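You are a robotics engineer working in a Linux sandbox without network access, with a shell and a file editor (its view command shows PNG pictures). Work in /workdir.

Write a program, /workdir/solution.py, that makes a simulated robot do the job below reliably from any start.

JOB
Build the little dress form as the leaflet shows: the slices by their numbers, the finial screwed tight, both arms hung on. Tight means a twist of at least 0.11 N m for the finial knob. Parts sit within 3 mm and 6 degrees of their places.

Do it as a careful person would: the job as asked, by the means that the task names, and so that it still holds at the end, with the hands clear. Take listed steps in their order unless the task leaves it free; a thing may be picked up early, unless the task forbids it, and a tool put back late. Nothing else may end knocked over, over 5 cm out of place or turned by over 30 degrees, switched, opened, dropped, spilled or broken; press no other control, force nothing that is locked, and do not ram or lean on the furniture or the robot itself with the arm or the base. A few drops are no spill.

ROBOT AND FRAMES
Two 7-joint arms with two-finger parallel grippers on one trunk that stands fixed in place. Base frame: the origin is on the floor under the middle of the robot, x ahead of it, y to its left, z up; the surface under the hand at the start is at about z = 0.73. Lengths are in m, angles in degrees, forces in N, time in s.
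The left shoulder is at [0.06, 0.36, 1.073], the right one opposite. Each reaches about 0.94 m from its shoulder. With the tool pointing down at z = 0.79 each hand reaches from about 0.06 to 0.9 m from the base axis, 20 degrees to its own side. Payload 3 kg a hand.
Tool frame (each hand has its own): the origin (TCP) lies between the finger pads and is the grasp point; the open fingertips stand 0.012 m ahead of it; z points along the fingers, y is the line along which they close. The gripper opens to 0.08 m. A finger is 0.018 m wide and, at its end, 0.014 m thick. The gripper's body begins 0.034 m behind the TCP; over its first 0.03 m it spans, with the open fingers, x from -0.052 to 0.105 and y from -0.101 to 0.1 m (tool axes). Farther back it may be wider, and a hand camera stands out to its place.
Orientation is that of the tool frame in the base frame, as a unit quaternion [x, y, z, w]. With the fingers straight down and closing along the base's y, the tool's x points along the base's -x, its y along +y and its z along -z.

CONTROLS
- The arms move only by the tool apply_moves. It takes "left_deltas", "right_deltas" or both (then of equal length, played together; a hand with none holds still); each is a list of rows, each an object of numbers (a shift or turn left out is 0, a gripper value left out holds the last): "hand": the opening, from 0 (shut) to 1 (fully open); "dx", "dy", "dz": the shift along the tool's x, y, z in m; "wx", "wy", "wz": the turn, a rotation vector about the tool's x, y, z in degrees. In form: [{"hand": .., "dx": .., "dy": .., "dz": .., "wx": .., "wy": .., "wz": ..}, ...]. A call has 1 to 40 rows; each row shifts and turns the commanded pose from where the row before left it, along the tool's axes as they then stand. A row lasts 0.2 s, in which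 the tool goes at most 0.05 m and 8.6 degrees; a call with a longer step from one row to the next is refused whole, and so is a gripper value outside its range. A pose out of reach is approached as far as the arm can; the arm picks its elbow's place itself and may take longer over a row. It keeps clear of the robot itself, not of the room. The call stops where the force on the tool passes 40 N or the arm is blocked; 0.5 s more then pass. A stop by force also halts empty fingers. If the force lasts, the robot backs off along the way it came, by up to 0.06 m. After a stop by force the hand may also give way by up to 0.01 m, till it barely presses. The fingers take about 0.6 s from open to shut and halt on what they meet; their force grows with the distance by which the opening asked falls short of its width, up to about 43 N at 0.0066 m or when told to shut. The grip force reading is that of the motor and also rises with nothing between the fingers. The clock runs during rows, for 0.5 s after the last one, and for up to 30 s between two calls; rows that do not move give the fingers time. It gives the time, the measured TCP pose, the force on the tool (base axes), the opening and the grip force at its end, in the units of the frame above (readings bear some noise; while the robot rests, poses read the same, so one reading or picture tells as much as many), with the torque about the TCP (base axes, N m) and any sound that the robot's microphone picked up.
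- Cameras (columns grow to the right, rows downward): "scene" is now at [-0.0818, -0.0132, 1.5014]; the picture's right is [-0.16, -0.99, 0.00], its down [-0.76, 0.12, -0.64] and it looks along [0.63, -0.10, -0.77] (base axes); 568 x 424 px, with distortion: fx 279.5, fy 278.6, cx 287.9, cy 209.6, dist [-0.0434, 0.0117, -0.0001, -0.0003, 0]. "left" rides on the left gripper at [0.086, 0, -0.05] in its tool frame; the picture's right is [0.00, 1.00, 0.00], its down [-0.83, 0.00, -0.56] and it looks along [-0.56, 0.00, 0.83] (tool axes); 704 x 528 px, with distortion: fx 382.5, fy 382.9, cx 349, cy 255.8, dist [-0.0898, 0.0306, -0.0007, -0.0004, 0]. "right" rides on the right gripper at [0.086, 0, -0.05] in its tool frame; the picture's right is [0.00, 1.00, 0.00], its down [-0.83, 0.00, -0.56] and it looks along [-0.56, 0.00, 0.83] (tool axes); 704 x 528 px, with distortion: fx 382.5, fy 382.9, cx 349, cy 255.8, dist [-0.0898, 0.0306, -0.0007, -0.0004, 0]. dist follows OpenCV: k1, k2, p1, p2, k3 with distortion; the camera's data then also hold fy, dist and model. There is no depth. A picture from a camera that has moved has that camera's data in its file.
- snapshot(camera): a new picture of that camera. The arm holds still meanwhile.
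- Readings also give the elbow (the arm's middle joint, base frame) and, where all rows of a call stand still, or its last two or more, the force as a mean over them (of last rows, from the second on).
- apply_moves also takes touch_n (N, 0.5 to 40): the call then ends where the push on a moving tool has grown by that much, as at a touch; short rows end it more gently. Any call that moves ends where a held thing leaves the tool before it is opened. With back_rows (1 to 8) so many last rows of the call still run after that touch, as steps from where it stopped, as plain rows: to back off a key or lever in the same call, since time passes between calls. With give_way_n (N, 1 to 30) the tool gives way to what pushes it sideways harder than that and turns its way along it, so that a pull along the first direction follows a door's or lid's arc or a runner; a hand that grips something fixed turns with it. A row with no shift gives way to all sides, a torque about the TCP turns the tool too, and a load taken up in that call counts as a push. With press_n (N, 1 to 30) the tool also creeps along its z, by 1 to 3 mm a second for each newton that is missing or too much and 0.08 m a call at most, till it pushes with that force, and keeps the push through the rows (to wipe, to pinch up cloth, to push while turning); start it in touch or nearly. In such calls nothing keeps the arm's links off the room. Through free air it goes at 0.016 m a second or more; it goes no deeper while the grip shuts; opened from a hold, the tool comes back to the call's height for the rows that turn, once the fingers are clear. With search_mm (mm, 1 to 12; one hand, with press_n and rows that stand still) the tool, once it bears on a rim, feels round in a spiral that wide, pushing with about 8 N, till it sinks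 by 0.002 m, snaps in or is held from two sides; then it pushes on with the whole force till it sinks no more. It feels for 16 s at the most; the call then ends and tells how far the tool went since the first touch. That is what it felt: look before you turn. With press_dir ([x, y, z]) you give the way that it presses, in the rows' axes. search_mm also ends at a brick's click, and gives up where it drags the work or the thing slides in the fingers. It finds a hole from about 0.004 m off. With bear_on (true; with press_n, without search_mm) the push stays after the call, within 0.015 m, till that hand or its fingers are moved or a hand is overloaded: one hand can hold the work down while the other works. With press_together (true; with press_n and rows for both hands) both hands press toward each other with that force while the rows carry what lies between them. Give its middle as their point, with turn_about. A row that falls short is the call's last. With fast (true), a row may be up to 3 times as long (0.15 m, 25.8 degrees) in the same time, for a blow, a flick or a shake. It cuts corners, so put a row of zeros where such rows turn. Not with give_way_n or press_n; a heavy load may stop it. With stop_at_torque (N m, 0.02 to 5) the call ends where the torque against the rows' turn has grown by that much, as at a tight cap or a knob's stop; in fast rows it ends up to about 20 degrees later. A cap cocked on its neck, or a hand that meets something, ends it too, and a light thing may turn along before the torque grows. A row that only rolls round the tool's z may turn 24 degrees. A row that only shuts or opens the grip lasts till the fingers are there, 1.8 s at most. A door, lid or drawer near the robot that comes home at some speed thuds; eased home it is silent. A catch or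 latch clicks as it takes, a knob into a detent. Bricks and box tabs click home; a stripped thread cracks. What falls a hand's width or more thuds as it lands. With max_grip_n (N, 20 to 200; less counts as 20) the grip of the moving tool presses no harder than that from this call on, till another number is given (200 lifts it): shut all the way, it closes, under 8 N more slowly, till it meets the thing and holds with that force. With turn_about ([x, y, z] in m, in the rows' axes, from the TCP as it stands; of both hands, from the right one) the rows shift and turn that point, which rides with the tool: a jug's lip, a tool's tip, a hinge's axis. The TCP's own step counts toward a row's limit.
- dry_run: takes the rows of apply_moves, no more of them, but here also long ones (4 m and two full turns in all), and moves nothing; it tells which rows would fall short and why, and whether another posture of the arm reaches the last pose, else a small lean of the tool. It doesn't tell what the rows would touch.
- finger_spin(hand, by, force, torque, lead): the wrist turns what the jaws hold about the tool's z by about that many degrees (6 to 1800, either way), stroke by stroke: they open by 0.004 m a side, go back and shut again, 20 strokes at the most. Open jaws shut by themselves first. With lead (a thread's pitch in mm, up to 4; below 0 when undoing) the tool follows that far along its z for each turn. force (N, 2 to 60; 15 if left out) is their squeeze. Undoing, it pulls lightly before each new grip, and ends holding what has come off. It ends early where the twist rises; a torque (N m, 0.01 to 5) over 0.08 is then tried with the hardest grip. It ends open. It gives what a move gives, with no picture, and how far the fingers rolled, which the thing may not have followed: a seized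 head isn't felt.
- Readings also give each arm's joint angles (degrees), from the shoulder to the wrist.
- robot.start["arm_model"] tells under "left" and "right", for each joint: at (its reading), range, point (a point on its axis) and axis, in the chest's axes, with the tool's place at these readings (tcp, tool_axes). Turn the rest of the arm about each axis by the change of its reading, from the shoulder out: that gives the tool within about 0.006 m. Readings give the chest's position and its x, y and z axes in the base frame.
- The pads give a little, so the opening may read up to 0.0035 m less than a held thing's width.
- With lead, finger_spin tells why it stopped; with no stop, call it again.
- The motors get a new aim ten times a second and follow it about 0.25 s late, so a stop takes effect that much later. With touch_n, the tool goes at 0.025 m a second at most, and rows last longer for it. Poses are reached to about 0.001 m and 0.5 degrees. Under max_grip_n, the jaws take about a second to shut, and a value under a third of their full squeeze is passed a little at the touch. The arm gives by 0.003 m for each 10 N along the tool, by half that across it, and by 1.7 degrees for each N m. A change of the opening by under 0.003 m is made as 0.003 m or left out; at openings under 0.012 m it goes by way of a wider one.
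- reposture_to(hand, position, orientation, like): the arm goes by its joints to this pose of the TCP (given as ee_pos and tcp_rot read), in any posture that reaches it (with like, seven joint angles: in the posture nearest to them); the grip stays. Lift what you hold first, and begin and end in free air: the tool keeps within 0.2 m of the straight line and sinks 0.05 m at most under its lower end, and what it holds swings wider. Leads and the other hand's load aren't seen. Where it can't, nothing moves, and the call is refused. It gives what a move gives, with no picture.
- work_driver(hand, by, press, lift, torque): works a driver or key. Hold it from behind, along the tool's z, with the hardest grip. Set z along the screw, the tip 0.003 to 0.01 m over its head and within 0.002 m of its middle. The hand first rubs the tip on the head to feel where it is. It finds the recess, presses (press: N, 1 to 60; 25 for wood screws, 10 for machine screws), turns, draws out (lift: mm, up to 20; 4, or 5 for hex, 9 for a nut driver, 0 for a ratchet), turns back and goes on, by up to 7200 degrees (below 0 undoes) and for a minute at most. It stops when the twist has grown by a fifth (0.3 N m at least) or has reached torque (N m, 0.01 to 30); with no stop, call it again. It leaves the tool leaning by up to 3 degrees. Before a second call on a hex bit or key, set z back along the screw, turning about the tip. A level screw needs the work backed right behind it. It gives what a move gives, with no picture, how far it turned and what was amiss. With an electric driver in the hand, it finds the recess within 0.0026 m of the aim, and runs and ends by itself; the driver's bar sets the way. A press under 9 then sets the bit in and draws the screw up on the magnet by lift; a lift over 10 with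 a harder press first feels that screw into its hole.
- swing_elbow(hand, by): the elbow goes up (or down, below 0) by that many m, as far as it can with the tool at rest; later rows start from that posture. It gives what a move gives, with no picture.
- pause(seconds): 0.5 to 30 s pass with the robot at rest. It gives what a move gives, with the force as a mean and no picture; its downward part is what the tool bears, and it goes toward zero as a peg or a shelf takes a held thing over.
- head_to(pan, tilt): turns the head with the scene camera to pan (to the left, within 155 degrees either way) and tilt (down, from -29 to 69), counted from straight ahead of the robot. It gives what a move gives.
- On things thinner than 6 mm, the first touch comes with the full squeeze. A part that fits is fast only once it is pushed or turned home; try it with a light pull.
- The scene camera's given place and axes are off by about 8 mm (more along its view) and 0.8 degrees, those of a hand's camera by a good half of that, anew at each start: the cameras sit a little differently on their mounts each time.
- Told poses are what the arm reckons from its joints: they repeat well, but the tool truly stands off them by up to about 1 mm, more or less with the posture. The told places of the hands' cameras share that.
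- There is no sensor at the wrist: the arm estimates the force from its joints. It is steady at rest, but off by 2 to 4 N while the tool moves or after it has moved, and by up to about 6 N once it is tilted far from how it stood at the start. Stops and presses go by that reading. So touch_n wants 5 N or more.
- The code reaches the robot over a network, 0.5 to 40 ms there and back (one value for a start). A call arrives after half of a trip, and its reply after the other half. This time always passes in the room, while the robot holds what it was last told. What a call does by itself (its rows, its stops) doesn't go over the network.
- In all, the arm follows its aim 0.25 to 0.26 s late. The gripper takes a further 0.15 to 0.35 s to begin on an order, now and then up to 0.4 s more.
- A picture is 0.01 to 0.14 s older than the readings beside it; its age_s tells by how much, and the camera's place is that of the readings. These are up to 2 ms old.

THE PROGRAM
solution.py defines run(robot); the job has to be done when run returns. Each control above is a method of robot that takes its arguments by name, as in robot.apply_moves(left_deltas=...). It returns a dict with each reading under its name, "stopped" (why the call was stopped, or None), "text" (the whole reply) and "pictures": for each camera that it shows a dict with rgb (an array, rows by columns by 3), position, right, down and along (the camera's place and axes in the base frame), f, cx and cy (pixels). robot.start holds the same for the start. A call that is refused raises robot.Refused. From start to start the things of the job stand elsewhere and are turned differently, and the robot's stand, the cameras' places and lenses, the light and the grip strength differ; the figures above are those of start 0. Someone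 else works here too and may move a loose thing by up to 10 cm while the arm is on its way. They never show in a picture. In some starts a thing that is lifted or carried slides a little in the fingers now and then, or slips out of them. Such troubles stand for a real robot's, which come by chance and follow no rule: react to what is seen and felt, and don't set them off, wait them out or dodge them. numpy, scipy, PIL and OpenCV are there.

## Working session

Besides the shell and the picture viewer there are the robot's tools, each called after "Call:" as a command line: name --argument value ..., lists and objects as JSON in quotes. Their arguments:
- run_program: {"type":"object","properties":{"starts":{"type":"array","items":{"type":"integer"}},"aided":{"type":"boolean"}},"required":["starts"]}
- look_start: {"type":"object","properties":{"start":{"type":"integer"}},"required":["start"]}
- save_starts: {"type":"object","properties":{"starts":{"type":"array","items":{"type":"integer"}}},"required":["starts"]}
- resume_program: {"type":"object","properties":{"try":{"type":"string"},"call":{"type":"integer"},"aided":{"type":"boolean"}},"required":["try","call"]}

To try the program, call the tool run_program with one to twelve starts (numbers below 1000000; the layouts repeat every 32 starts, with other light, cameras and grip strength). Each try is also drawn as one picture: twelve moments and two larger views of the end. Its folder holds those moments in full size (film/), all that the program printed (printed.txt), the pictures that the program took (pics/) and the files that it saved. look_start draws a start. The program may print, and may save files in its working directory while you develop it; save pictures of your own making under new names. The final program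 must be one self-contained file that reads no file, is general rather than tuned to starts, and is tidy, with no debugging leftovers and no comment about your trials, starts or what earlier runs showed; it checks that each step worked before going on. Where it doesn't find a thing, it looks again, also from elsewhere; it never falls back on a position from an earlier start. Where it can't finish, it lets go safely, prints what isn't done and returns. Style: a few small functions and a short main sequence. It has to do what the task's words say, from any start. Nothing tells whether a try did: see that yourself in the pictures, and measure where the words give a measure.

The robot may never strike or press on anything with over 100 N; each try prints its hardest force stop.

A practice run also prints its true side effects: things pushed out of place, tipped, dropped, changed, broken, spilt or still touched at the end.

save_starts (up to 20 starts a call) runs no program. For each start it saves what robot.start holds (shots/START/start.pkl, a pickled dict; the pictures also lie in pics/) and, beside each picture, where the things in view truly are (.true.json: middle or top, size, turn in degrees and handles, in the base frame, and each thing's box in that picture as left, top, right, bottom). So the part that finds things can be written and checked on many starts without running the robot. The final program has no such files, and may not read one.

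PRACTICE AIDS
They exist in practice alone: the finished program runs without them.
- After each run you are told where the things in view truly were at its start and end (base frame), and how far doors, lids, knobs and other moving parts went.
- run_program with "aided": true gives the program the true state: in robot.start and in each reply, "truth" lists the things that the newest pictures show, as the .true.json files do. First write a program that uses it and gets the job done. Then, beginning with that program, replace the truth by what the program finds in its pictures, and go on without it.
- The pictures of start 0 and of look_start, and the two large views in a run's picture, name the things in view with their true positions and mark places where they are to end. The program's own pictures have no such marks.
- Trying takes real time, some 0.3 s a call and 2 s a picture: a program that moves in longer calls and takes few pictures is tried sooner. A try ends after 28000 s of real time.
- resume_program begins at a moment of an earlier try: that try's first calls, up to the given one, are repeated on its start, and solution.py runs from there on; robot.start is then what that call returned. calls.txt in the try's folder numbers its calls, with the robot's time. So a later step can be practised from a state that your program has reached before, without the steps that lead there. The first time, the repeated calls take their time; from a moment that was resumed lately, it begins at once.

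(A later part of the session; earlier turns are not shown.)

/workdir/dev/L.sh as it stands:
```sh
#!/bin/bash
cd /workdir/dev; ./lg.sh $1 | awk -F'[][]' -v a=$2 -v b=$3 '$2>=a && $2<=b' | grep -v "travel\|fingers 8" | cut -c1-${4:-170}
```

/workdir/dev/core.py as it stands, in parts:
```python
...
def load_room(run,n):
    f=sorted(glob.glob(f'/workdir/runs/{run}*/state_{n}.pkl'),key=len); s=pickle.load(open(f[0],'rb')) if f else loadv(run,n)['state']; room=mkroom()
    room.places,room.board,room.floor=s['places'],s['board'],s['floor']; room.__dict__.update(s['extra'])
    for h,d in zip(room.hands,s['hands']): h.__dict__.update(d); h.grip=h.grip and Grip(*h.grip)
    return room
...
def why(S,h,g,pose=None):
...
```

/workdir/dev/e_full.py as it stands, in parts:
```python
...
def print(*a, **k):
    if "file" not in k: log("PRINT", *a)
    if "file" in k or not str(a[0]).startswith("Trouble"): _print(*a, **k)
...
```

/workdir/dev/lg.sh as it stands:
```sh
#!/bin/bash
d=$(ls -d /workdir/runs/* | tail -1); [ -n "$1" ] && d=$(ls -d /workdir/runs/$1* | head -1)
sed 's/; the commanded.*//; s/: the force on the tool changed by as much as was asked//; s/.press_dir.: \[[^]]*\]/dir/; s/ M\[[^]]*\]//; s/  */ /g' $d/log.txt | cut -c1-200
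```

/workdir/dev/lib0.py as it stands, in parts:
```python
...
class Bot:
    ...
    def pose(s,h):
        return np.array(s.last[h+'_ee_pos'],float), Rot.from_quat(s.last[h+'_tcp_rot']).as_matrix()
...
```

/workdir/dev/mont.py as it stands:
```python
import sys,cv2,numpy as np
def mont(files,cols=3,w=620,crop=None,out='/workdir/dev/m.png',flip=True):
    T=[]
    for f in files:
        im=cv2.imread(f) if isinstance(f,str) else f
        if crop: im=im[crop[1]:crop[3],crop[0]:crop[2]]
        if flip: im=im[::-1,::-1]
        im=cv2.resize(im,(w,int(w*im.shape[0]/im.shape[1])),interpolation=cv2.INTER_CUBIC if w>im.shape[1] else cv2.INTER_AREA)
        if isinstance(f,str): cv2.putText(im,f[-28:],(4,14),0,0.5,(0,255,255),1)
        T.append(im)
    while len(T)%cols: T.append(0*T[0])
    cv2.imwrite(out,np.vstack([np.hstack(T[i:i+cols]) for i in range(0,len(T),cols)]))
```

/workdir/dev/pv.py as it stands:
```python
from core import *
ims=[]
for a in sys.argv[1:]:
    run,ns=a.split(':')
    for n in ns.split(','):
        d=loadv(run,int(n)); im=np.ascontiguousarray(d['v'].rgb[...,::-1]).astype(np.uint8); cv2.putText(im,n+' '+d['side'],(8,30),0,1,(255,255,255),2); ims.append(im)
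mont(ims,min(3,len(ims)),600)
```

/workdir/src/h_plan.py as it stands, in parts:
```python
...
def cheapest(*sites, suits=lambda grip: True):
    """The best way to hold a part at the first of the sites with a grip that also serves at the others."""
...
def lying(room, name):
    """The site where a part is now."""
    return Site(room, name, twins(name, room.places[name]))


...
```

```bash
cd /workdir/dev; ./L.sh 048 672 680 | cut -c1-130 | grep -v judge; ./L.sh 048 735 756 | grep -v "judge [a-z ]* 0\.[0-2][0-9] " | cut -c1-130 | tail -18;  ./L.sh 048 870 910 | grep -v "judge" | cut -c1-130 | head -40
```

```text
[672] move r {'touch_n': 8} err [-0.48 -0.03 0.11 0.09 0.12 -0.15] F[-0.6 0.5 0.2] gap 36.4/0
[673] fingers 0 {'max_grip_n': 30} F[ 0.2 -0.4 0.1] gap 17.5/21
[674] move r {} err [ 0.19 -0.33 0. 0.09 0.12 -0.15] F[ 0.2 1.1 -1.3] gap 17.3/21
[676] hold [-0.1 -0.38 1.4 -0.11 1.07 0.75]
[679] reposture_to heard: thud | stopped (right hand): the held thing left the tool
[679] ASSUME FAIL from [ 20.9 -19. -8.5 144.8 5.8 34.9 -46.8] want [ 47.7 -29.3 -8.1 148. -20.9 28. 37.8] got [ 36. -23.9 -11.8 14
[679] PRINT Trouble: the right arm did not get to its posture
[735] fingers 0 {'max_grip_n': 30} F[-1. 0.1 1.9] gap 13.7/21
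[736] move r {} err [-0.57 -0.06 0.35 0.1 -0.13 0.17] F[-0.3 0.4 -1.5] gap 13.7/21
[738] judge second arm 0.42 [ 0.03 0.06 -0.15 -0.35 -0.47 -0.7 ] T [ -6.5 -10.9 -11.8] yaw 146.4 tilt 87.9/88
[738] refit second arm 0.41 s 0.847 [ 0.3 0.33 -0.26 1.7 -1.68 -0.84] T [ -6.3 -10.6 -11.9] yaw 125.9 tilt 88.1/88
[738] hold [-0.53 -0.03 0.14 0.1 0.45 0.93]
[747] judge second arm 0.45 [-0.04 0.04 -0.15 -0.28 -0.17 -0.05] T [ -6.9 4. -15.7] yaw 44.8 tilt 69.7/70
[747] refit second arm 0.52 s 0.850 [ 0.43 0.48 0.13 0.9 -3.36 -1.66] T [ -6.4 4.4 -15.5] yaw 41.3 tilt 69.7/70
[747] hold [-0.94 1.14 0.41 3.77 0.79 -0.21]
[749] judge second arm 0.32 [ 1.16 0.67 1.78 0.88 -0.21 -0.35] T [ -5.2 5.1 -13.7] yaw 41.0 tilt 68.7/70
[750] fingers 36 {} F[-3.3 -1.6 3.1] gap 35.8/0
[751] move l {} err [ 0.37 -0.36 0.15 -0.21 0.12 0.01] F[-2.4 -2.6 0.4] gap 35.8/0
[752] apply_moves stopped in row 3 (left hand)
[752] move l {'touch_n': 8} err [-7.1 13.26 10.94 -0.21 0.12 0.01] F[-4.2 -0.2 1. ] gap 35.8/0
[753] move l {} err [-0.63 -0.16 0.75 0.35 0.05 0.19] F[-2.6 -1.7 3. ] gap 35.8/0
[753] PRINT Trouble: the fingers met something
[755] fingers 0 {} F[ 0.7 -2.1 -0.1] gap 13.7/21
[755] PUT [ 0.45 -0.12 0.72] right w17 tilt -23 cost 3.57
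[870] refit second arm 0.57 s 1.000 [ 1.44 -0.51 -0.32 0.57 -2.51 0.99] T [ 0.3 0.3 -0.1] yaw -0.7 tilt 2.6/3
[870] SEATED second arm True
[870] MARK done real 1681
[870] STEP ['straightening the form'] t 1387
[876] SLACK (array([ 1. , -1.5, -0. ]), np.float64(0.6))
[877] fingers 44 {} F[-2.4 -1.6 1.3] gap 43.7/0
[878] move l {} err [ 0.02 -0.02 -0.15 0.11 0.06 -0.2 ] F[-1.6 -1.4 0.7] gap 43.7/0
[879] apply_moves stopped in row 5 (left hand)
[879] move l {'touch_n': 8} err [ 0.52 -0.22 3.95 0.07 0.08 -0.1 ] F[-3. -0.9 2.4] gap 43.7/0
[880] move l {} err [-0.78 -0.22 0.25 0.11 0.06 -0.2 ] F[-3.7 -0.4 0.3] gap 43.7/0
[880] PRINT Trouble: the fingers met something
[886] SLACK (array([ 1.1, -1.2, -0. ]), np.float64(0.7))
[887] fingers 44 {} F[-2.5 -2.1 1.2] gap 43.7/0
[888] move l {} err [ 0.16 0.01 0.24 0.11 0.06 -0.2 ] F[-2.4 -2.7 0.6] gap 43.7/0
[889] apply_moves stopped in row 5 (left hand)
[889] move l {'touch_n': 8} err [ 0.06 -0.59 2.84 0.07 0.08 -0.1 ] F[-2.8 -1.8 2.6] gap 43.6/0
[890] move l {} err [-0.04 0.11 0.04 0.11 0.06 -0.2 ] F[-3.8 -1.2 2.6] gap 43.7/0
[890] PRINT Trouble: the fingers met something
```

```bash
cd /workdir/dev; ./L.sh 048 890 940 | grep -v "judge" | cut -c1-130 | head -14; cat > t82.py <<'EOF'
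from core import *
R=load_room('048',876); r=cheapest(lying(R,'neck'))[0]; print(r.hand.side,r.grip.width,r.grip.pose.round(3),r.joints.round()); S=lying(R,'neck'); print(why(S,r.hand,r.grip,r.pose))
EOF
python3 t82.py; grep -c "fingers met" ../runs/04[3-6]*/log.txt | grep -v ":0"; python3 pv.py 048:876,749
```

```text
[890] move l {} err [-0.04 0.11 0.04 0.11 0.06 -0.2 ] F[-3.8 -1.2 2.6] gap 43.7/0
[890] PRINT Trouble: the fingers met something
[912] SLACK (array([ 1.5, -0.9, -0. ]), np.float64(0.3))
[913] fingers 44 {} F[-2.2 -1.2 1.6] gap 43.7/0
[914] move l {} err [ 0.09 0.18 0.01 -0.11 0.04 -0.03] F[-1.8 -1.2 1.8] gap 43.7/0
[915] move l {'touch_n': 8} err [-0.11 -0.52 0.81 -0.37 -0.02 -0.13] F[-4.1 -2.3 6.1] gap 43.7/0
[916] fingers 0 {'max_grip_n': 20} F[-2. -1.2 7.2] gap 27.9/20
[917] move l {} err [-0.22 -0.34 0.91 -0.1 -0.08 -0.15] F[-2.4 -0.2 6.4] gap 27.9/21
[919] SLACK (array([ 0.2, 1.3, -0. ]), np.float64(0.4))
[920] move l {} err [-0.02 -0.15 0.81 -0.13 0.02 -0.05] F[-3.2 -2.3 6.2] gap 27.9/21
[922] SLACK (array([-0.2, 0.3, -0. ]), np.float64(1.4))
[923] move l {} err [-0.21 0.11 0.81 -0.25 0.03 -0.12] F[-2.1 -2.8 4. ] gap 27.9/21
[925] SLACK (array([-0.3, 0.1, -0. ]), np.float64(1.3))
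[926] move l {} err [ 0.1 0.1 0.51 -0.23 0.09 0.1 ] F[-3.4 -0.4 3.4] gap 27.7/21
left 0.03 [[-0.71  0.    0.71 -0.01]
 [ 0.    1.    0.    0.  ]
 [-0.71  0.   -0.71  0.02]
 [ 0.    0.    0.    1.  ]] [-29.   6.  69. 142.  -0.  -9.  -8.]
z[ 0.5  -0.5  -0.71] floor 50.0 {'disc': array([20.2,  7.7,  7.7]), 'first arm': array([39. , 18.1,  1.3]), 'second arm': array([38.3, 17. ,  1.2]), 'shoulder': array([40.8, 21.4,  3. ]), 'neck': array([22.8, 10. ,  7.3]), 'finial': array([10. ,  9.9,  4.1])} IK True arm 54
../runs/043_start24/log.txt:6
```

View /workdir/dev/m.png

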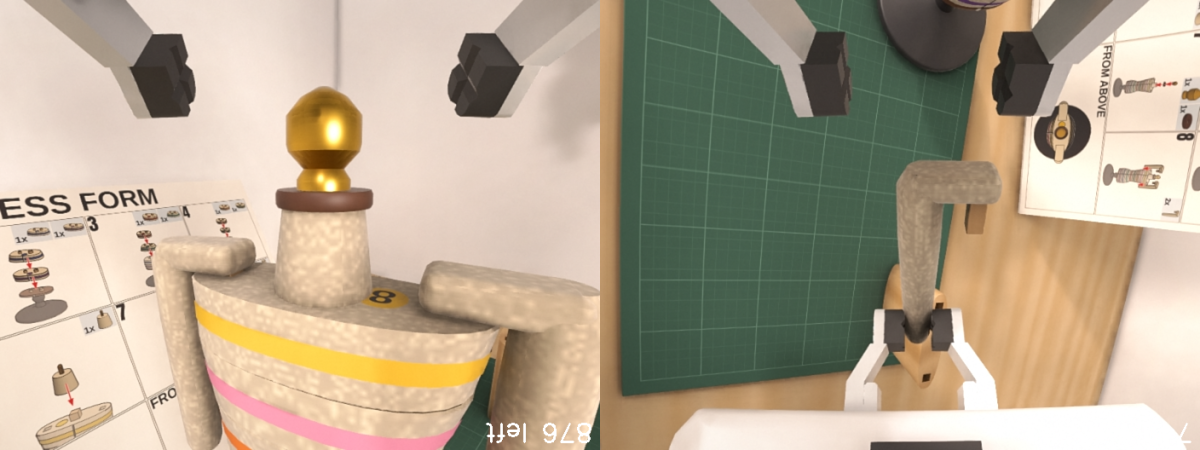

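```bash
cd /workdir; wc -l src/*.py; cat src/k_build.py src/l_main.py
```

```text
   95 src/a_geom.py
   78 src/b_arm.py
  101 src/b_hand.py
  130 src/c_shape.py
  131 src/d_view.py
   82 src/e_calib.py
  226 src/f_search.py
  139 src/g_room.py
  287 src/h_plan.py
  158 src/i_look.py
  180 src/j_carry.py
  231 src/k_build.py
   75 src/l_main.py
 1913 total


# ---------------------------------------------------------------- building

CARRIERS = {**dict(zip(list(SEATS)[1:], SEATS)), "finial": "neck", **dict.fromkeys(ARMS, "shoulder")}
RIMS = {"neck": 3 * MM, "disc": 8 * MM, "finial": 1.5 * MM, **dict.fromkeys(ARMS, 6.5 * MM)}
TWIST = 0.2


def seats(room, name):
    """The poses in which a part can sit on the form."""
    seat = room.places[CARRIERS[name]] @ inv(SEATS[CARRIERS[name]]) @ SEATS[name]
    return [seat @ turn("z", yaw) for yaw in range(0, 360, 90)] if name == "neck" else twins(name, seat)


def sight(room, name, view, yaws=(0,)):
    """Notes just where a part of the form is; the neck, if it shows too faintly, by the disc on it."""
    spread, others = (2, 2, 1, 0.1, 0.1, 0.1 if name in ROUND else 2), room.things(name)
    rating, pose = best_of(judge(name, room.places[name] @ turn("z", yaw), [view], spread, 12, others, 0.6) for yaw in yaws)
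    if rating < SEEN and name == "neck" and "disc" in room.mounted:
        rating, pose = judge("neck with disc", room.places[name], [view], spread, 12, room.things(name, "disc"), 0.6)
    if rating < SEEN:
        raise Trouble("the %s is not seen on the form" % name)
    room.places[name] = placed(turn("z", heading(pose[:3, 0])), pose[:3, 3])


def find_form(room):
    """Looks whether the form has been moved, by its topmost oval part."""
    name = [part for part in room.mounted if part == "stand" or part in SLICES][-1]
    last = room.places[name]
    views, board = look_around(room, last[:3, 3])
    if judge(name, last, views, (2, 2, 1, 1, 1, 4), 10, room.things(name), 0.5)[0] < SEEN:
        level = placed(board, np.r_[last[:2, 3], board[2, 3] + SEATS[name][2, 3]])
        rating, pose = search(name, views, grid_around(level, 0.15, 0.15), level)
        if rating >= SEEN:
            now = placed(last @ turn("z", wrap(heading(pose[:3, 0]) - heading(last[:3, 0]), 180)), np.r_[pose[:2, 3], last[2, 3]])
            room.places.update({part: now @ inv(last) @ room.places[part] for part in room.mounted})


def see_from_side(room, hand):
    """Notes how the arm sits in the fingers, as the other hand's camera sees it beside the shoulder."""
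    view, shoulder, axes = room.other(hand).look(), room.places["shoulder"], room.places["shoulder"][:3, :3]
    view.screens += hand.finger_shapes()
    held = best_of(judge(hand.load, hand.pose @ turn("y", tilt) @ hand.hold, [view], (4, 0.3, 4, 0.5, 5, 0.5), 16,
                         room.things(), 0.5, axes=axes) for tilt in (0, -8, 8, -16, 16))
    seen = judge("shoulder", shoulder, [view], (2, 0.3, 2, 0.1, 0.1, 0.1), 12, room.things("shoulder"), 0.5, axes=axes)
    if min(held[0], seen[0]) >= SEEN:
        hand.hold = inv(hand.pose) @ shoulder @ inv(seen[1]) @ held[1]


def watch(room, hand, seat):
    """Brings an arm over its seat under the eye of the other hand, since it hides its peg from its own."""
    other, start = room.other(hand), hand.aim
    for joints in side_views(room, other, seat)[:8]:
        with contextlib.suppress(Trouble):
            travel(room, other, joints)
            break
    for pose in way_to(hand.load, seat)[:2]:
        hand.move(pose @ inv(hand.hold))
        see_from_side(room, hand)
    try:
        park(room, other)
    except Trouble:
        hand.move(start)
        park(room, other)


def vantage(room, hand, name):
    """A pose near the hand's present one from which it sees much of a part of the form, past what it holds."""
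    view, obstacles, options = check_hold(hand), room.obstacles(), []
    for far, yaw, up in itertools.product((0.035, 0, 0.07), range(0, 360, 45), (0.02, 0)):
        step = shift(*far * turn("z", heading(view.pose[:3, 1]) + yaw)[:3, 0] + up * UP)
        joints = hand.postures([hand.aim, step @ hand.aim])[0]
        if joints is not None and room.posture_clearance(hand.forward(joints[1]), hand.gap, obstacles) > 5 * MM:
            others = [(shape, inv(step) @ pose) for shape, pose in room.things(name)]
            options.append((len(view.outline(SHAPES[name], inv(step) @ room.places[name], others)[0]), step @ hand.aim))
    return next((pose for count, pose in options if count >= 0.8 * best_of(options)[0]), hand.aim)


def line_up(room, hand):
    """Holds the part just over its seat, looking at both; gives the seat and the tool's way to it."""
    name = hand.load
    site = Site(room, name, seats(room, name), -MM)
    reach = site.reach(hand, hand.grip._replace(pose=inv(hand.hold))) or site.reach(hand, hand.grip)
    if not reach:
        raise Trouble("the %s cannot be brought to its seat" % name)
    approach(room, hand, reach.joints)
    if name not in ARMS:
        hand.move(vantage(room, hand, CARRIERS[name]))
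    sight(room, CARRIERS[name], check_hold(hand))
    seat = min(seats(room, name), key=lambda seat: apart(seat, reach.pose))
    if name in ARMS:
        watch(room, hand, seat)
    else:
        hand.move(*(pose @ inv(hand.hold) for pose in way_to(name, seat)[:2]))
        check_hold(hand)
    way = [pose @ inv(hand.hold) for pose in way_to(name, seat)]
    hand.move(way[1], rest=2)
    return seat, way


def drop_on(hand, way):
    """Loosens the grip at the tips of the pegs, so that the squashed slice springs back and slides down."""
    hand.move(shift(z=5.5 * MM) @ way[2], step=2 * MM, rest=2, touch_n=6)
    hand.fingers(hand.grip.width + 2 * MM)
    hand.move(shift(z=-3 * MM) @ way[2], step=2 * MM, touch_n=7)
    hand.move(shift(z=3 * MM) @ hand.aim)


def push_on(hand, way):
    """Lowers the part, and feels for the way in if it stops on the rim; True if it went in."""
    hand.move(shift(z=-2 * MM) @ way[2], step=2 * MM, touch_n=6)
    if (hand.pose - way[2])[2, 3] > RIMS[hand.load]:
        slanted = {"press_dir": (-hand.pose[2, :3]).tolist()} if angle(hand.pose[:3, 2], -UP) > 4 else {}
        hand.move(rest=4, press_n=10, search_mm=2, **slanted)
    return (hand.pose - way[2])[2, 3] <= RIMS[hand.load]


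def fit_on(room, hand):
    """Puts the held part on the form and lets go; gives its seat."""
    for _ in range(3):
        if hand.load == "neck":
            find_socket(room, hand)
        seat, way = line_up(room, hand)
        if hand.load in SLICES:
            drop_on(hand, way)
        if hand.load in SLICES or push_on(hand, way):
            release(room, hand, way[1::-1])
            return seat
        hand.move(*way[1::-1])
    raise Trouble("the %s does not find its way in" % hand.load)


def find_socket(room, hand):
    """Notes how the neck's square socket is turned in the fingers; the other hand's camera looks at it."""
    meet(room, hand, [[turn("z", yaw) @ turn("x", 12) @ turn("z", roll) @ shift(z=-0.19) @ inv(MOUNT)]
                      for yaw in range(0, 360, 45) for roll in range(0, 360, 45)])
    view, ring = room.other(hand).look(), lathe(*[(radius, 0) for radius in (6.5, 7.2, 7.9, 8.6)], count=72) * MM
    pose = fit(SHAPES["neck"], hand.squashed(), [view], (3, 3, 3, 1, 1, 1), 10, squeeze=hand.pose[:3, 1])[0]
    brightness = view.sample(view.project(apply(pose, ring))).sum(1)
    squareness = brightness @ np.exp(4j * np.arctan2(ring[:, 1], ring[:, 0])) / brightness.sum()
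    if abs(squareness) < 0.1:
        raise Trouble("the neck's socket is not seen")
    yaw = turn("z", np.angle(squareness, deg=True) / 4)
    hand.hold, hand.grip = hand.hold @ yaw, hand.grip._replace(pose=inv(yaw) @ hand.grip.pose)


def is_seated(room, name, seat, hand):
    """Sees whether a part sits at its seat: from above, and in doubt from the side, as an arm needs it."""
    views, middle = [], apply(seat, SHAPES[name].middle)
    outward = heading(middle - hand.shoulder)
    broadside = outward + wrap(heading(seat[:3, 1]) - outward, 180)
    for yaw in (None, broadside, outward)[name in ARMS:]:
        views += [hand.look()] if yaw is None else look_from(room, hand, middle, 0.2, yaw, 40)
        rating, pose = refit(name, seat, views, screens=room.things(name)) if views else (0, None)
        if rating >= SEEN:
            skew = max(angle(pose[:3, axis], seat[:3, axis]) for axis in ((2,) if name in ROUND else (0, 2)))
            seated = (abs(pose - seat)[:3, 3] < (4 * MM, 4 * MM, 2 * MM)).all() and skew < 5
            room.places[name] = seat if seated else pose
            if seated or (rating > CERTAIN and skew > 8):
                return seated
    return False


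def mount(room, name):
    """Fetches a part and fits it to the form."""
    if name in room.begun:
        hunt(room, name)
    room.begun.add(name)
    if name in ARMS:
        straighten(room)
    hand = fetch(room, name, seats(room, name))
    if not is_seated(room, name, fit_on(room, hand), hand):
        raise Trouble("the %s did not go into its place" % name)
    room.mounted.append(name)


def come_over(room, name, **options):
    """Brings an open hand over a round part of the form."""
    reaches = cheapest(lying(room, name), **options)
    if not reaches:
        raise Trouble("the %s is out of reach" % name)
    reaches[0].hand.fingers(0.08)
    approach(room, reaches[0].hand, reaches[0].joints)
    return reaches[0]


def tighten(room):
    """Screws the finial down till the twist is reached."""
    hand, grip, pose, _, _ = come_over(room, "finial", suits=lambda grip: grip.cost == 0)
    sight(room, "neck", hand.look())
    seat = placed(pose, seats(room, "finial")[0][:3, 3] - THREAD * UP)
    way = [shift(z=2 * MM) @ step @ grip.pose for step in way_to("finial", seat)]
    straddle(hand, grip, way)
    for _ in range(6):
        tight = hand.spin(by=1800, lead=1, torque=TWIST)
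        hand.move(placed(hand.pose, way[0 if tight else 2][:3, 3]))
        if tight:
            break
    if not (tight and is_seated(room, "finial", seat, hand)):
        raise Trouble("the finial did not go down tight")


def slack(room, hand, yaws):
    """The shift and the turn that would bring the shoulder squarely over the stand; None if it is there."""
    sight(room, "shoulder", hand.look(), yaws)
    stand, shoulder = room.places["stand"], room.places["shoulder"]
    way, twist = (stand - shoulder)[:3, 3] * (1, 1, 0), wrap(heading(stand[:3, 0]) - heading(shoulder[:3, 0]))
    return (way, twist) if norm(way) > 1.2 * MM or abs(twist) > 1.2 else None


def straighten(room):
    """The slices shift and wind up within the play of their pegs; brings them back in line by the neck."""
    hand, grip, pose, _, _ = come_over(room, "neck")
    error = slack(room, hand, range(-20, 21, 5))
    if error:
        straddle(hand, grip, [step @ grip.pose for step in way_to("neck", placed(pose, seats(room, "neck")[0][:3, 3]))])
        hand.fingers(0, max_grip_n=20)
        for _ in range(5):
            (way, twist), axis, start = error, room.places["shoulder"][:3, 3], hand.aim
            # Turned too far and back, a wound-up stack shares the turn out among its joints.
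            yaws = np.r_[0:abs(twist) + 13:3, abs(twist) + np.r_[12:-1:-3]] if abs(twist) > 6 else [abs(twist)]
            hand.move(*(shift(*way) @ about(axis, turn("z", np.sign(twist) * yaw)) @ start for yaw in yaws))
            room.places["shoulder"] = shift(*way) @ room.places["shoulder"] @ turn("z", twist)
            error = slack(room, hand, (-5, 0, 5))
            if not error:
                break
        hand.fingers(grip.width + PLAY)
        hand.move(shift(z=HOVER) @ hand.pose, step=0.01)
    if error and abs(error[1]) > 3:
        raise Trouble("the slices stay twisted")


# ---------------------------------------------------------------- the job

def place_stand(room):
    """Has a close look at the stand, and moves it if the arms could not be hung on where it is."""
    for _ in range(4):
        top = apply(room.places["stand"], SEATS["hem"][:3, 3])
        hand = min(room.hands, key=lambda hand: norm(top - hand.shoulder))
        if not spot(room, "stand", look_from(room, hand, top, 0.17, heading(top - hand.shoulder), 55), hand.board, 0.15):
            hunt(room, "stand")
        elif serves(room, room.places["stand"]):
            room.mounted.append("stand")
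            return
        else:
            move_part(room, "stand", *plan_stand(room))
    raise Trouble("the stand could not be brought within reach")


def make_room(room):
    """Moves the parts away that the growing form would leave no grip on."""
    for name in list(SEATS)[1:]:
        for _ in range(3):
            stand = room.places["stand"]
            nearer = shift(*0.012 * (unit((room.places[name] - stand)[:3, 3]) + UP)) @ stand
            if not cheapest(lying(built_up_to(room, name, nearer), name)) and cheapest(lying(room, name)):
                future = built_up_to(room, name, stand)
                relocate(room, name, Site(future, name, seats(future, name)))


def free_hands(room):
    for hand in room.hands:
        if hand.load:
            set_aside(room, hand)
        hand.fingers(0.08)


def persist(room, step):
    """Does a step; after trouble, frees the hands, looks at the form and starts the step afresh."""
    for attempt in range(ATTEMPTS):
        try:
            if attempt:
                free_hands(room)
            if attempt > 1 and room.mounted:
                find_form(room)
            return step(room)
        except (Trouble, room.robot.Refused) as trouble:
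            print("Trouble:", trouble)
    raise Trouble("no attempt worked")


def stand_clear(room):
    free_hands(room)
    approach(room, room.hands[0], room.hands[0].rest)


def mounting(*names):
    return {"mounting the " + name: functools.partial(mount, name=name) for name in names}


ATTEMPTS = 6
STEPS = {"finding the parts": survey, "placing the stand": place_stand, "making room around the stand": make_room,
         **mounting(*SLICES, "neck", "disc", "finial"), "tightening the finial": tighten,
         **mounting(*ARMS), "straightening the form": straighten}


def run(robot):
    room, undone = Room(robot), list(STEPS)
    with contextlib.suppress(Trouble):
        while undone:
            persist(room, STEPS[undone[0]])
            undone.pop(0)
    with contextlib.suppress(Trouble):
        persist(room, stand_clear)
    print("Not done: " + ", ".join(undone) if undone else "The dress form is built.")
```

```bash
cd /workdir; cat src/h_plan.py
```

```text
# ---------------------------------------------------------------- choosing grips

# Where the parts belong, seen from the stand, in the leaflet's order; the finial at the start of its thread.
THREAD = 0.006
SEATS = {"stand": UPRIGHT, **{name: shift(z=0.075 + 0.02 * i) for i, name in enumerate(SLICES)}}
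SEATS.update(neck=shift(z=0.235), disc=shift(z=0.261), finial=shift(z=0.2656 + THREAD))
SEATS.update({arm: turn("z", 180 * i) @ shift(0.037, 0, 0.235) for i, arm in enumerate(ARMS)})
HOVER, PLAY, STROKE, EMPTY, LOOSE = 0.045, 0.014, 0.06, 0.004, 1.5

# pose: the tool as seen from the part; exact: firm enough to fit the part with.
Grip = namedtuple("Grip", "pose width cost exact")
Reach = namedtuple("Reach", "hand grip pose joints cost")


def pinches(centre, width, yaws, tilts=(0,), depths=(0,), cost=0.0, side=UPRIGHT):
    """Grips across a part at a centre (mm), from above or another side, tilted about the line along which they close."""
    return [Grip(shift(*np.multiply(centre, MM)) @ side @ turn("z", yaw) @ DOWN @ turn("y", tilt) @ shift(z=-depth * MM),
                 width * MM, cost + abs(tilt) / 60 + (depth - depths[0]) / 20, cost < LOOSE)
            for yaw, tilt, depth in itertools.product(yaws, tilts, depths)]


def slice_grips(number):
    front, back = OUTLINES[number - 1:number + 1, 1:].max(0)
    grips = [grip for x, cost in ((0, 0.5), (-18, LOOSE), (18, LOOSE))
             for grip in pinches((x, (back - front) / 2, 10), front + back, (0, 180), range(-21, 36, 7), (4.5, 8.5), cost)
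             + pinches((x, (back - front) / 2, 10), front + back, (0, 180), range(144, 217, 18), (5, 9, 12), cost + LOOSE)]
    grips += [grip for roll, x in itertools.product((-20, 20), (0, -18, 18))
              for grip in pinches((x, (back - front) / 2, 10), front + back + 3, (0, 180), range(144, 217, 18), (2, 6),
                                  LOOSE + 0.8 + abs(x) / 18, turn("x", roll))]
    x, width = (0, 12) if number == len(SLICES) else (0.9, 37.5)
    grips += pinches((x, 0, 35.6), width, (90, 270), (-50, 50), cost=2 * LOOSE)
    if number == len(SLICES):
        return grips + pinches((0, 0, 25), 12, (0, 180), depths=(8,)) + pinches((0, 0, 25), 12, (90, 270), depths=(8,), cost=0.4)
    return (grips + pinches((x, 0, 24), width, (90, 270), depths=(9,))
            + pinches((14, 0, 27), 11.3, range(0, 360, 20), range(-40, 41, 20), (6, 9), LOOSE + 0.5))


GRIPS = {name: slice_grips(i + 1) for i, name in enumerate(SLICES)}
GRIPS["stand"] = (pinches((0, 1.5, 71.5), 55, (0, 180), range(-30, 31, 15))
                  + pinches((0.9, 0, 82), 37.5, (90, 270), (-20, 0, 20), (6, 8.5), 1))
GRIPS["neck"] = (pinches((0, 0, 14), 30, (0,), range(-90, 91, 15), (0, 3, 8))
                 + pinches((0, 0, 20), 40, (90, 270), range(-15, 46, 15), (3, 7), LOOSE + 1.5, turn("y", 90))
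                 + pinches((0, 0, 13.5), 38, [yaw for yaw in range(0, 360, 15) if abs(wrap(yaw, 90)) > 20],
                           range(-40, 41, 20), (3, 8), LOOSE + 3, turn("y", 90)))
GRIPS["disc"] = (pinches((0, 0, 2.3), 28.7, (0,), (-15, 0, 15), (6, 10.4))
                 + pinches((0, 0, 15.8), 28.7, (0,), (-20, 20, 30, 40), cost=LOOSE))
GRIPS["finial"] = (pinches((0, 0, 15.5), 22, (0,), range(-90, 91, 10), (0, 3, 6, 10))
                   + pinches((0, 0, 14.5), 29, (90, 270), (0,), (7, 10), LOOSE + 1.5, turn("y", 90))
                   + pinches((0, 0, 14.5), 27, range(0, 360, 15), range(-40, 41, 20), (3, 8), LOOSE + 3, turn("y", 90)))
GRIPS[ARMS[0]] = GRIPS[ARMS[1]] = pinches((22, 0, 4), 22, (0, 180), range(-50, 51, 10)) + [
    grip for roll, z in itertools.product(range(0, 360, 10), (-25, -45, -70))
    for grip in pinches((25.5, 0, z), 21.5 + z / 17, (0, 180), range(-20, 41, 20), (4.5, 8, 11), LOOSE, turn("z", roll) @ turn("y", 90))
] + [grip for side in ON_SIDE for grip in pinches((0, 0, -2.5), 27, (0, 180), range(-20, 41, 20), (6, 9), LOOSE + 1, side)]


def way_to(name, pose):
    """The poses through which a part comes down to a place."""
    aside = shift(0.025 if name in ARMS and pose[2, 2] > 0.9 else 0)
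    return [shift(z=HOVER) @ pose @ aside, shift(z=HOVER / 2) @ pose, pose]


def backed(tool):
    return tool @ shift(z=-HOVER)


def twins(name, pose):
    """The poses in which a part looks the same."""
    if name not in ROUND:
        return [pose]
    level = heading(pose[2, :2]) + 180 if abs(pose[2, 2]) < 0.9 else 0
    return [pose @ turn("z", level + yaw) for yaw in range(0, 360, 15)]


class Site:
    """A place where a part lies or is to lie, in any of some poses, and the ways a hand can hold it there."""

    def __init__(self, room, name, poses, margin=0.4 * MM):
        self.room, self.name, self.poses, self.margin, self.known = room, name, poses, margin, {}
        shape = SHAPES[name]
        self.others = room.obstacles(apply(poses[0], shape.middle), [name])
        self.obstacles = np.r_[self.others, np.c_[apply(poses[0], shape.points), np.zeros(len(shape.points))]]

    def reach(self, hand, grip):
        """The easiest way for the hand to hold the part here with the grip, or None."""
        key = hand.side, grip.pose.tobytes()
            outward = unit((self.poses[0][:3, 3] - hand.shoulder) * (1, 1, 0))
            poses = sorted(self.poses, key=lambda pose: ((pose @ grip.pose)[:3, [0, 2]].T @ outward) @ (0.3, -1))
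            self.known[key] = next(filter(None, (self.attempt(hand, grip, pose) for pose in poses)), None)

    def admits(self, hand, postures):
        return self.room.arm_clearance(hand.forward(postures[-1]), self.others) > max(5 * MM, 7 * self.margin)

    def attempt(self, hand, grip, pose):
        tool = pose @ grip.pose
        wrist = norm(tool[:3, 3] - WRIST[2] * tool[:3, 2] - hand.shoulder)
        if tool[2, 2] > 0.1 or abs(tool[2, 1]) > 0.45 or wrist > 0.8 or norm(tool[:2, 3] - hand.shoulder[:2]) < 0.17:
            return None
        tools, boxes = [step @ grip.pose for step in way_to(self.name, pose)], hand_boxes(min(grip.width + PLAY, 0.08))
        stations = zip(tools[::-1] + tools[:1], [boxes] * 3 + [hand_boxes(0.08)])
        if any(self.room.hand_clearance(*station, self.obstacles) < self.margin for station in stations):
            return None
        joints, strain = hand.postures(tools, functools.partial(self.admits, hand))
        if joints is None:
            return None
        crowding = max(0, 1 - self.room.hand_clearance(tools[-1], HAND_BODY, self.others) / 0.015)
        return Reach(hand, grip, pose, joints[0], strain / 2 + crowding + angle(tools[0][:3, 2], -UP) / 60)


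def cheapest(*sites, suits=lambda grip: True):
    """The best way to hold a part at the first of the sites with a grip that also serves at the others."""
    room, name, best = sites[0].room, sites[0].name, (np.inf, None)
    for grip in sorted(filter(suits, GRIPS[name]), key=lambda grip: grip.cost):
        for hand in room.hands if grip.cost < best[0] else ():
            reaches = list(itertools.takewhile(bool, (site.reach(hand, grip) for site in sites)))
            cost = grip.cost + sum(reach.cost for reach in reaches) + room.wariness(name, hand, grip)
            if len(reaches) == len(sites) and cost < best[0]:
                best = cost, reaches
    return best[1]


def exact(grip):
    return grip.exact


def lying(room, name):
    """The site where a part is now."""
    return Site(room, name, twins(name, room.places[name]))


def on_edge(name, pose):
    return name in SLICES and abs(pose[2, 1]) > 0.8


def free_spots(room, name, berth):
    """Places on the board that leave a berth around a part, the handiest first."""
    shape, here = SHAPES[name], room.places[name][:3, 3]
    spots = apply(room.board, block(np.arange(-0.1, 0.101, 0.01), np.arange(-0.38, 0.381, 0.01), (0,)))
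    left = cdist(spots[:, :2], room.obstacles(without=[name])[:, :2]).min(1) - norm(shape.corners[:, :2], axis=1).max()
    spans = np.array([norm((spots - hand.shoulder)[:, :2], axis=1) for hand in room.hands])
    cost = norm(spots - here, axis=1) / 5 + np.maximum(abs(spans - 0.55) - 0.17, 0).sum(0) - left.clip(None, 0.05)
    if name != "stand":
        cost += np.maximum(0.2 - norm(spots - room.places["stand"][:3, 3], axis=1), 0)
    chosen = []
    for index in np.argsort(cost):
        if left[index] > berth and len(chosen) < 12 and all(norm(spots[index] - spot) > 0.035 for spot in chosen):
            chosen.append(spots[index])
    return chosen


def stopovers(room, name, margin=0.4 * MM):
    """Sites on the board where a part can be put down, upright or as it lies; a slice that is on edge, leaning a little."""
    rest = min(KINDS[name][1], key=lambda rest: angle(rest[2, :3], room.places[name][2, :3]))
    if on_edge(name, rest):
        ways = [turn("x", 20 * rest[2, 1])]
    else:
        ways = [rest] if name in ARMS or rest is UPRIGHT else [UPRIGHT, rest]
    lies = [turn("z", yaw) @ way for way in ways for yaw in range(0, 1 if name in ROUND and way is UPRIGHT else 360, 30)]
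    for spot, lie in itertools.product(free_spots(room, name, 0.012), lies):
        yield Site(room, name, twins(name, settled(SHAPES[name], shift(*spot) @ lie, room.board)), margin)


def go_together(first, second):
    """Whether both hands can have hold of a part with these grips."""
    boxes = hand_boxes(first.width + PLAY)
    points = np.concatenate([block(*np.linspace(*corners, 8).T) for corners in hand_boxes(second.width + PLAY)])
    return box_distance(boxes, apply(inv(first.pose) @ second.pose, points)).min() > 6 * MM


def plan_fetch(start, goal):
    """How to take a part up for the goal; if it is overturned, also the grips with which the other hand can take it over."""
    direct, room, options = cheapest(start, goal, suits=exact), goal.room, []
    if direct or start.name in ROUND or start.poses[0][2, 2] > 0.7:
        return direct and (direct[0], [])
    for hand, grip in itertools.product(room.hands, GRIPS[start.name]):
        reach = start.reach(hand, grip)
        takers = [taker for taker in filter(exact, GRIPS[start.name])
                  if reach and goal.reach(room.other(hand), taker) and go_together(grip, taker)]
        if takers:
            options.append((grip.cost + reach.cost + room.wariness(start.name, hand, grip), (reach, takers)))
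    return min(options, key=lambda option: option[0], default=(0, None))[1]


def plan_stopover(room, name, goal):
    """How to take a part up and put it down on the board where it can be gripped for the goal."""
    start = lying(room, name)
    for site in stopovers(room, name) if cheapest(start) else ():
        reaches = cheapest(start, site)
        if reaches and plan_fetch(Site(goal.room, name, site.poses), goal):
            return reaches


def pushes(room, name):
    """The directions in which a part can be pushed, the best first: a slice on edge over, else to where it has more room."""
    pose, obstacles, options = room.places[name], room.obstacles(without=[name]), []
    points, tall = apply(pose, SHAPES[name].sparse), obstacles[obstacles[:, 2] > BOARD_Z + 0.05]
    for yaw in range(0, 360, 15):
        way = STROKE * turn("z", yaw)[:3, 0]
        end = points.mean(0) + way
        outside = (abs(apply(inv(room.board), end)[:2]) - (0.1, 0.38)).clip(0).sum()
        gain = -way @ pose[:3, 2] if on_edge(name, pose) else min(0.17, norm((tall[:, :3] - end)[:, :2], axis=1).min()) - outside
        if min((cdist(points + share * way, obstacles[:, :3]) - obstacles[:, 3]).min() for share in (0.5, 1)) > 0:
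            options.append((gain - 0.03 * room.tried[name, yaw // 45], yaw))
    return [yaw for _, yaw in sorted(options, reverse=True)]


def plan_push(room, name):
    """How shut fingers can push a part: the hand, its posture, the direction and the tool's way."""
    site, boxes = lying(room, name), hand_boxes(0)
    points = apply(room.places[name], SHAPES[name].points)
    middle, low, high = points.mean(0), points[:, 2].min(), points[:, 2].max()
    height = high - 0.012 if on_edge(name, room.places[name]) else low + 2 * MM
    for yaw, stroke, tilt, facing in itertools.product(pushes(room, name), (STROKE, STROKE / 2), range(0, 61, 20), range(0, 360, 30)):
        way, tool = turn("z", yaw)[:3, 0], turn("z", yaw + facing) @ DOWN @ turn("y", tilt)
        tips = apply(tool, box_corners(boxes[len(HAND_BODY)::2]))
        behind = middle + way * (np.min((points - middle) @ way) - np.max(tips @ way) - 5 * MM)
        tool = shift(*behind[:2], height - tips[:, 2].min()) @ tool
        tools = [shift(z=HOVER) @ tool, tool, shift(*way * stroke / 2) @ tool, shift(*way * (stroke + 5 * MM)) @ tool]
        if all(room.hand_clearance(tool, boxes, things) > MM for tool, things in zip(tools, [site.obstacles] * 2 + [site.others] * 2)):
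            for hand in room.hands:
                joints = hand.postures(tools, lambda postures: site.admits(hand, postures) and site.admits(hand, postures[:2]))[0]
                if joints is not None:
                    return hand, joints[0], yaw, tools
    raise Trouble("no grip is found for the " + name)


def plan_meeting(room, hand, ways):
    """Where the hand can hold its part over the board while the other's tool goes one of some ways, as seen from the part.

    Gives the postures of the hand and of the other, and the number of the way.
    """
    hands, obstacles, holder = (hand, room.other(hand)), room.obstacles(), inv(hand.hold)
    turns = Rotation.random(2000, random_state=0).as_matrix()
    pointing = [(0.4, -0.65 * either.sign, -0.65) for either in hands]
    ease = np.array([turns @ holder[:3, 2] @ pointing[0] + turns @ way[0][:3, 2] @ pointing[1] for way in ways])
    for height, x, y in itertools.product((0.2, 0.3, 0.42), (0.0, -0.07), (0.2, -0.2, 0.1, -0.1, 0)):
        for index, lie in zip(*np.unravel_index(np.argsort(-ease, axis=None)[:40], ease.shape)):
            pose = shift(*apply(room.board, (x, y * hand.sign, height)))
            pose[:3, :3] = turns[lie]
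            found = [either.postures([pose @ tool for tool in way]) for either, way in zip(hands, ([holder, backed(holder)], ways[index]))]
            if max(strain for _, strain in found) < 2.5:
                frames = [[either.forward(q) for q in joints] for either, (joints, _) in zip(hands, found)]
                if (min(room.posture_clearance(each, 0.08, obstacles) for each in frames[0] + frames[1]) > 0.02
                        and room.arm_clearance(frames[0][0], arm_balls(frames[1][-1], 0.08)) > 0.02
                        and room.arm_clearance(frames[1][-1], arm_balls(frames[0][0], 0.08)) > 0.02):
                    return found[0][0][0], found[1][0][0], index
    raise Trouble("the hands cannot meet")


def side_views(room, hand, seat):
    """The safe postures in which the hand's camera looks at a seat from the form's front or back, the best first."""
    obstacles, options = np.r_[room.obstacles(), room.other_arm(hand)], []
    for side, aside, roll in itertools.product((90, -90), (0, 15, -15, 30, -30), range(0, 360, 30)):
        camera = seat @ turn("z", side + aside) @ turn("y", 98) @ turn("z", roll) @ shift(z=-0.29)
        joints, strain = hand.postures([camera @ inv(MOUNT)])
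        if joints is not None and room.posture_clearance(hand.forward(joints[0]), 0.08, obstacles) > 0.035:
            options.append((strain + abs(aside) / 10, joints[0]))
    return [joints for _, joints in sorted(options, key=lambda option: option[0])]


def built_up_to(room, part, stand):
    """The room as it will be when a part's turn has come, with the stand at that pose."""
    future, earlier = copy.copy(room), list(SEATS)[:list(SEATS).index(part)]
    future.places = {**room.places, **{name: stand @ SEATS[name] for name in earlier}}
    return future


def serves(room, stand):
    """Whether both arms could be hung on, with room to spare, with the stand at that pose."""
    future = built_up_to(room, ARMS[0], stand)
    return all(cheapest(*(Site(future, arm, [pose], 2 * MM) for pose in (stand @ SEATS[arm], room.places[arm])), suits=exact)
               for arm in ARMS)


def plan_stand(room):
    """How to bring the stand within reach."""
    stand, start = room.places["stand"], lying(room, "stand")
    for berth, yaw in itertools.product((0.03, 0.01), (0, 25, -25, 50, -50, 75, -75)):
        for spot in free_spots(room, "stand", berth)[:5]:
            pose = placed(stand @ turn("z", yaw), spot)
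            reaches = cheapest(start, Site(room, "stand", [pose]))
            if reaches and serves(room, pose):
                return reaches
    raise Trouble("there is no place within reach for the stand")
```

```bash
cd /workdir/dev; cat t82.py; cat mk.sh; cat core.py | head -80; ls /workdir; ls /workdir/runs 2>/dev/null | tail -5
```

```text
from core import *
R=load_room('048',876); r=cheapest(lying(R,'neck'))[0]; print(r.hand.side,r.grip.width,r.grip.pose.round(3),r.joints.round()); S=lying(R,'neck'); print(why(S,r.hand,r.grip,r.pose))
#!/bin/bash
# usage: mk.sh [devfiles...]   -> /workdir/solution.py
cd /workdir/dev; cat ../src/[a-y]_*.py "$@" > /workdir/solution.py
python3 -m py_compile /workdir/solution.py
import glob,os,pickle,time,sys
_files=[f for f in sorted(glob.glob('/workdir/src/[a-y]_*.py'))]
exec(compile(''.join(open(f).read() for f in _files),'all','exec'))
from mont import mont
np.set_printoptions(suppress=True,precision=2,linewidth=200)
def overlay(v,items,size=None,zoom=None,screens=(),out=600):
    """items: list of (shape,pose[,color])"""
    pts=[v.project(apply(it[1],v.outline(it[0],it[1],screens)[0])) for it in items]
    allp=np.concatenate(pts) if sum(map(len,pts)) else np.array([[0,0],[700,520.]])
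    c=(allp.min(0)+allp.max(0))/2; s=size or np.ptp(allp,axis=0).max()*1.15+16; k=out/s
    A=np.array([[k,0,out/2-k*c[0]],[0,k,out/2-k*c[1]]])
    im=cv2.warpAffine(np.ascontiguousarray(v.rgb[...,::-1]).clip(0,255).astype(np.uint8),A,(out,out),flags=cv2.INTER_CUBIC)
    for it,p in zip(items,pts):
        for q in p: cv2.circle(im,tuple(int(round(x*8)) for x in A@np.r_[q,1]),8,it[2] if len(it)>2 else (255,255,0),-1,cv2.LINE_AA,3)
    return im
def tpose(t,name=None):
    sh=SHAPES[name]
    return shift(*t['centre'])@turn('z',t['yaw'])@shift(*-sh.middle)
def diff(a,b,shape=None):
    m=np.zeros(3) if shape is None else shape.middle
    return np.r_[(apply(a,m)-apply(b,m))*1e3,np.degrees(unscrew(a@inv(b))[3:])]
def tcp(l,h):
    T=shift(*l[h+'_ee_pos']); T[:3,:3]=Rotation.from_quat(l[h+'_tcp_rot']).as_matrix(); return T
def hand_view(h,pic,l,corr=np.eye(4)):
    T=placed(told_pose(pic)@inv(MOUNT),np.array(l[h+'_ee_pos'])); g=l[h+'_finger_gap']/2
    return View(pic,T@MOUNT@corr,None,[(FINGER,T@turn('z',a)@shift(y=g)) for a in (0,180)])
KEY={'neck':'form neck','disc':'neck disc','stand':'dress form stand','arm':'form arm','board':'green work','leaflet':'dress form leaflet'}
def tr(truth,n): return [t for t in truth if t['name'].startswith(KEY.get(n,n))]
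STARTS=[1,4,5,8,9,11,15,16,20,25,26,28]
def old_survey(s):
    out,truth=pickle.load(open(f'/workdir/runs/007_start{s}/survey.pkl','rb')); C=pickle.load(open('/workdir/dev/cal.pkl','rb'))[s]
    V=[hand_view(*o,C[o[0]+'c']) for o in out[1:]]; sv=View(out[0][1],told_pose(out[0][1])); B=C['leftB']
    sv.pose=B@inv(fit(SHAPES['board'],find_board([sv]),[sv],(20,20,10,1,1,2))[0])@sv.pose
    for W in (V[:5],V[5:],[sv]):
        c=colour_cast(W,B)
        for v in W: v.cast=c
    return sv,V,B,truth
def loadv(run,n):
    d=pickle.load(open(sorted(glob.glob(f'/workdir/runs/{run}*/v/{n}.pkl'),key=len)[0],'rb')); p=d['pic']; p['rgb']=cv2.imdecode(p['rgb'],1)
    d['v']=View(p,d['pose'],d['cast'],[(FINGER,d['tool']@turn('z',a)@shift(y=d['gap']/2)) for a in (0,180)])
    d['hand']=d['state']['hands'][d['side']=='right']; d['places']=d['state']['places']
    return d
def mkhand(side):
    h=Hand.__new__(Hand); Arm.__init__(h,1 if side=='left' else -1); h.side=side; h.gap=.08; h.load=None; h.joints=h.rest; return h
def mkroom():
    R=Room.__new__(Room); R.hands=[mkhand('left'),mkhand('right')]; R.places,R.mounted,R.tried,R.begun={},[],Counter(),set(); return R
def load_room(run,n):
    f=sorted(glob.glob(f'/workdir/runs/{run}*/state_{n}.pkl'),key=len); s=pickle.load(open(f[0],'rb')) if f else loadv(run,n)['state']; room=mkroom()
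    room.places,room.board,room.floor=s['places'],s['board'],s['floor']; room.__dict__.update(s['extra'])
    for h,d in zip(room.hands,s['hands']): h.__dict__.update(d); h.grip=h.grip and Grip(*h.grip)
    return room
def calls(run): return sorted(int(f[:-4]) for f in os.listdir(sorted(glob.glob(f'/workdir/runs/{run}*/v'),key=len)[0]))
def load_survey(run):
    C=calls(run); H=next(h for h in (loadv(run,n)['state']['hands'] for n in C[8:]) if h[1]['cast'] is not None); V=[]; T={}
    for n in C:
        d=loadv(run,n)
        if d['state']['hands'][1]['cast'] is not None and d['state']['floor']<.8: break
        h=H[d['side']=='right']; v=d['v']; v.pose=d['tool']@h['mount']; v.cast=h['cast']; V.append(v); T.update({t['name']:t for t in d['truth']})
    return V,d['state']['board'],list(T.values())
def why(S,h,g,pose=None):
    R=S.room; pose=S.poses[0] if pose is None else pose; tool=pose@g.pose
    tools=[st@g.pose for st in way_to(S.name,pose)]; boxes=hand_boxes(min(g.width+PLAY,.08)); o={}
    for n,P in R.places.items():
        b=np.c_[apply(P,SHAPES[n].points),np.full(len(SHAPES[n].points),0 if n==S.name else SHAPES[n].spacing)]; fl=R.floor; R.floor=0
        c=[R.hand_clearance(t,boxes,b) for t in tools]; R.floor=fl
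        if min(c)<.008: o[n]=(np.array(c)*1e3).round(1)
    q,st=h.postures(tools)
    return 'z%s floor %.1f %s IK %s arm %s'%(tool[:3,2].round(2),1e3*R.hand_clearance(tools[-1],boxes,np.zeros((0,4))),o,q is not None,q is not None and round(1e3*R.arm_clearance(h.forward(q[-1]),S.others)))
__pycache__
dev
pics
runs
shots
solution.py
src
start0
046_start43
046_start45
046_start60
047_start43
048_start43
```

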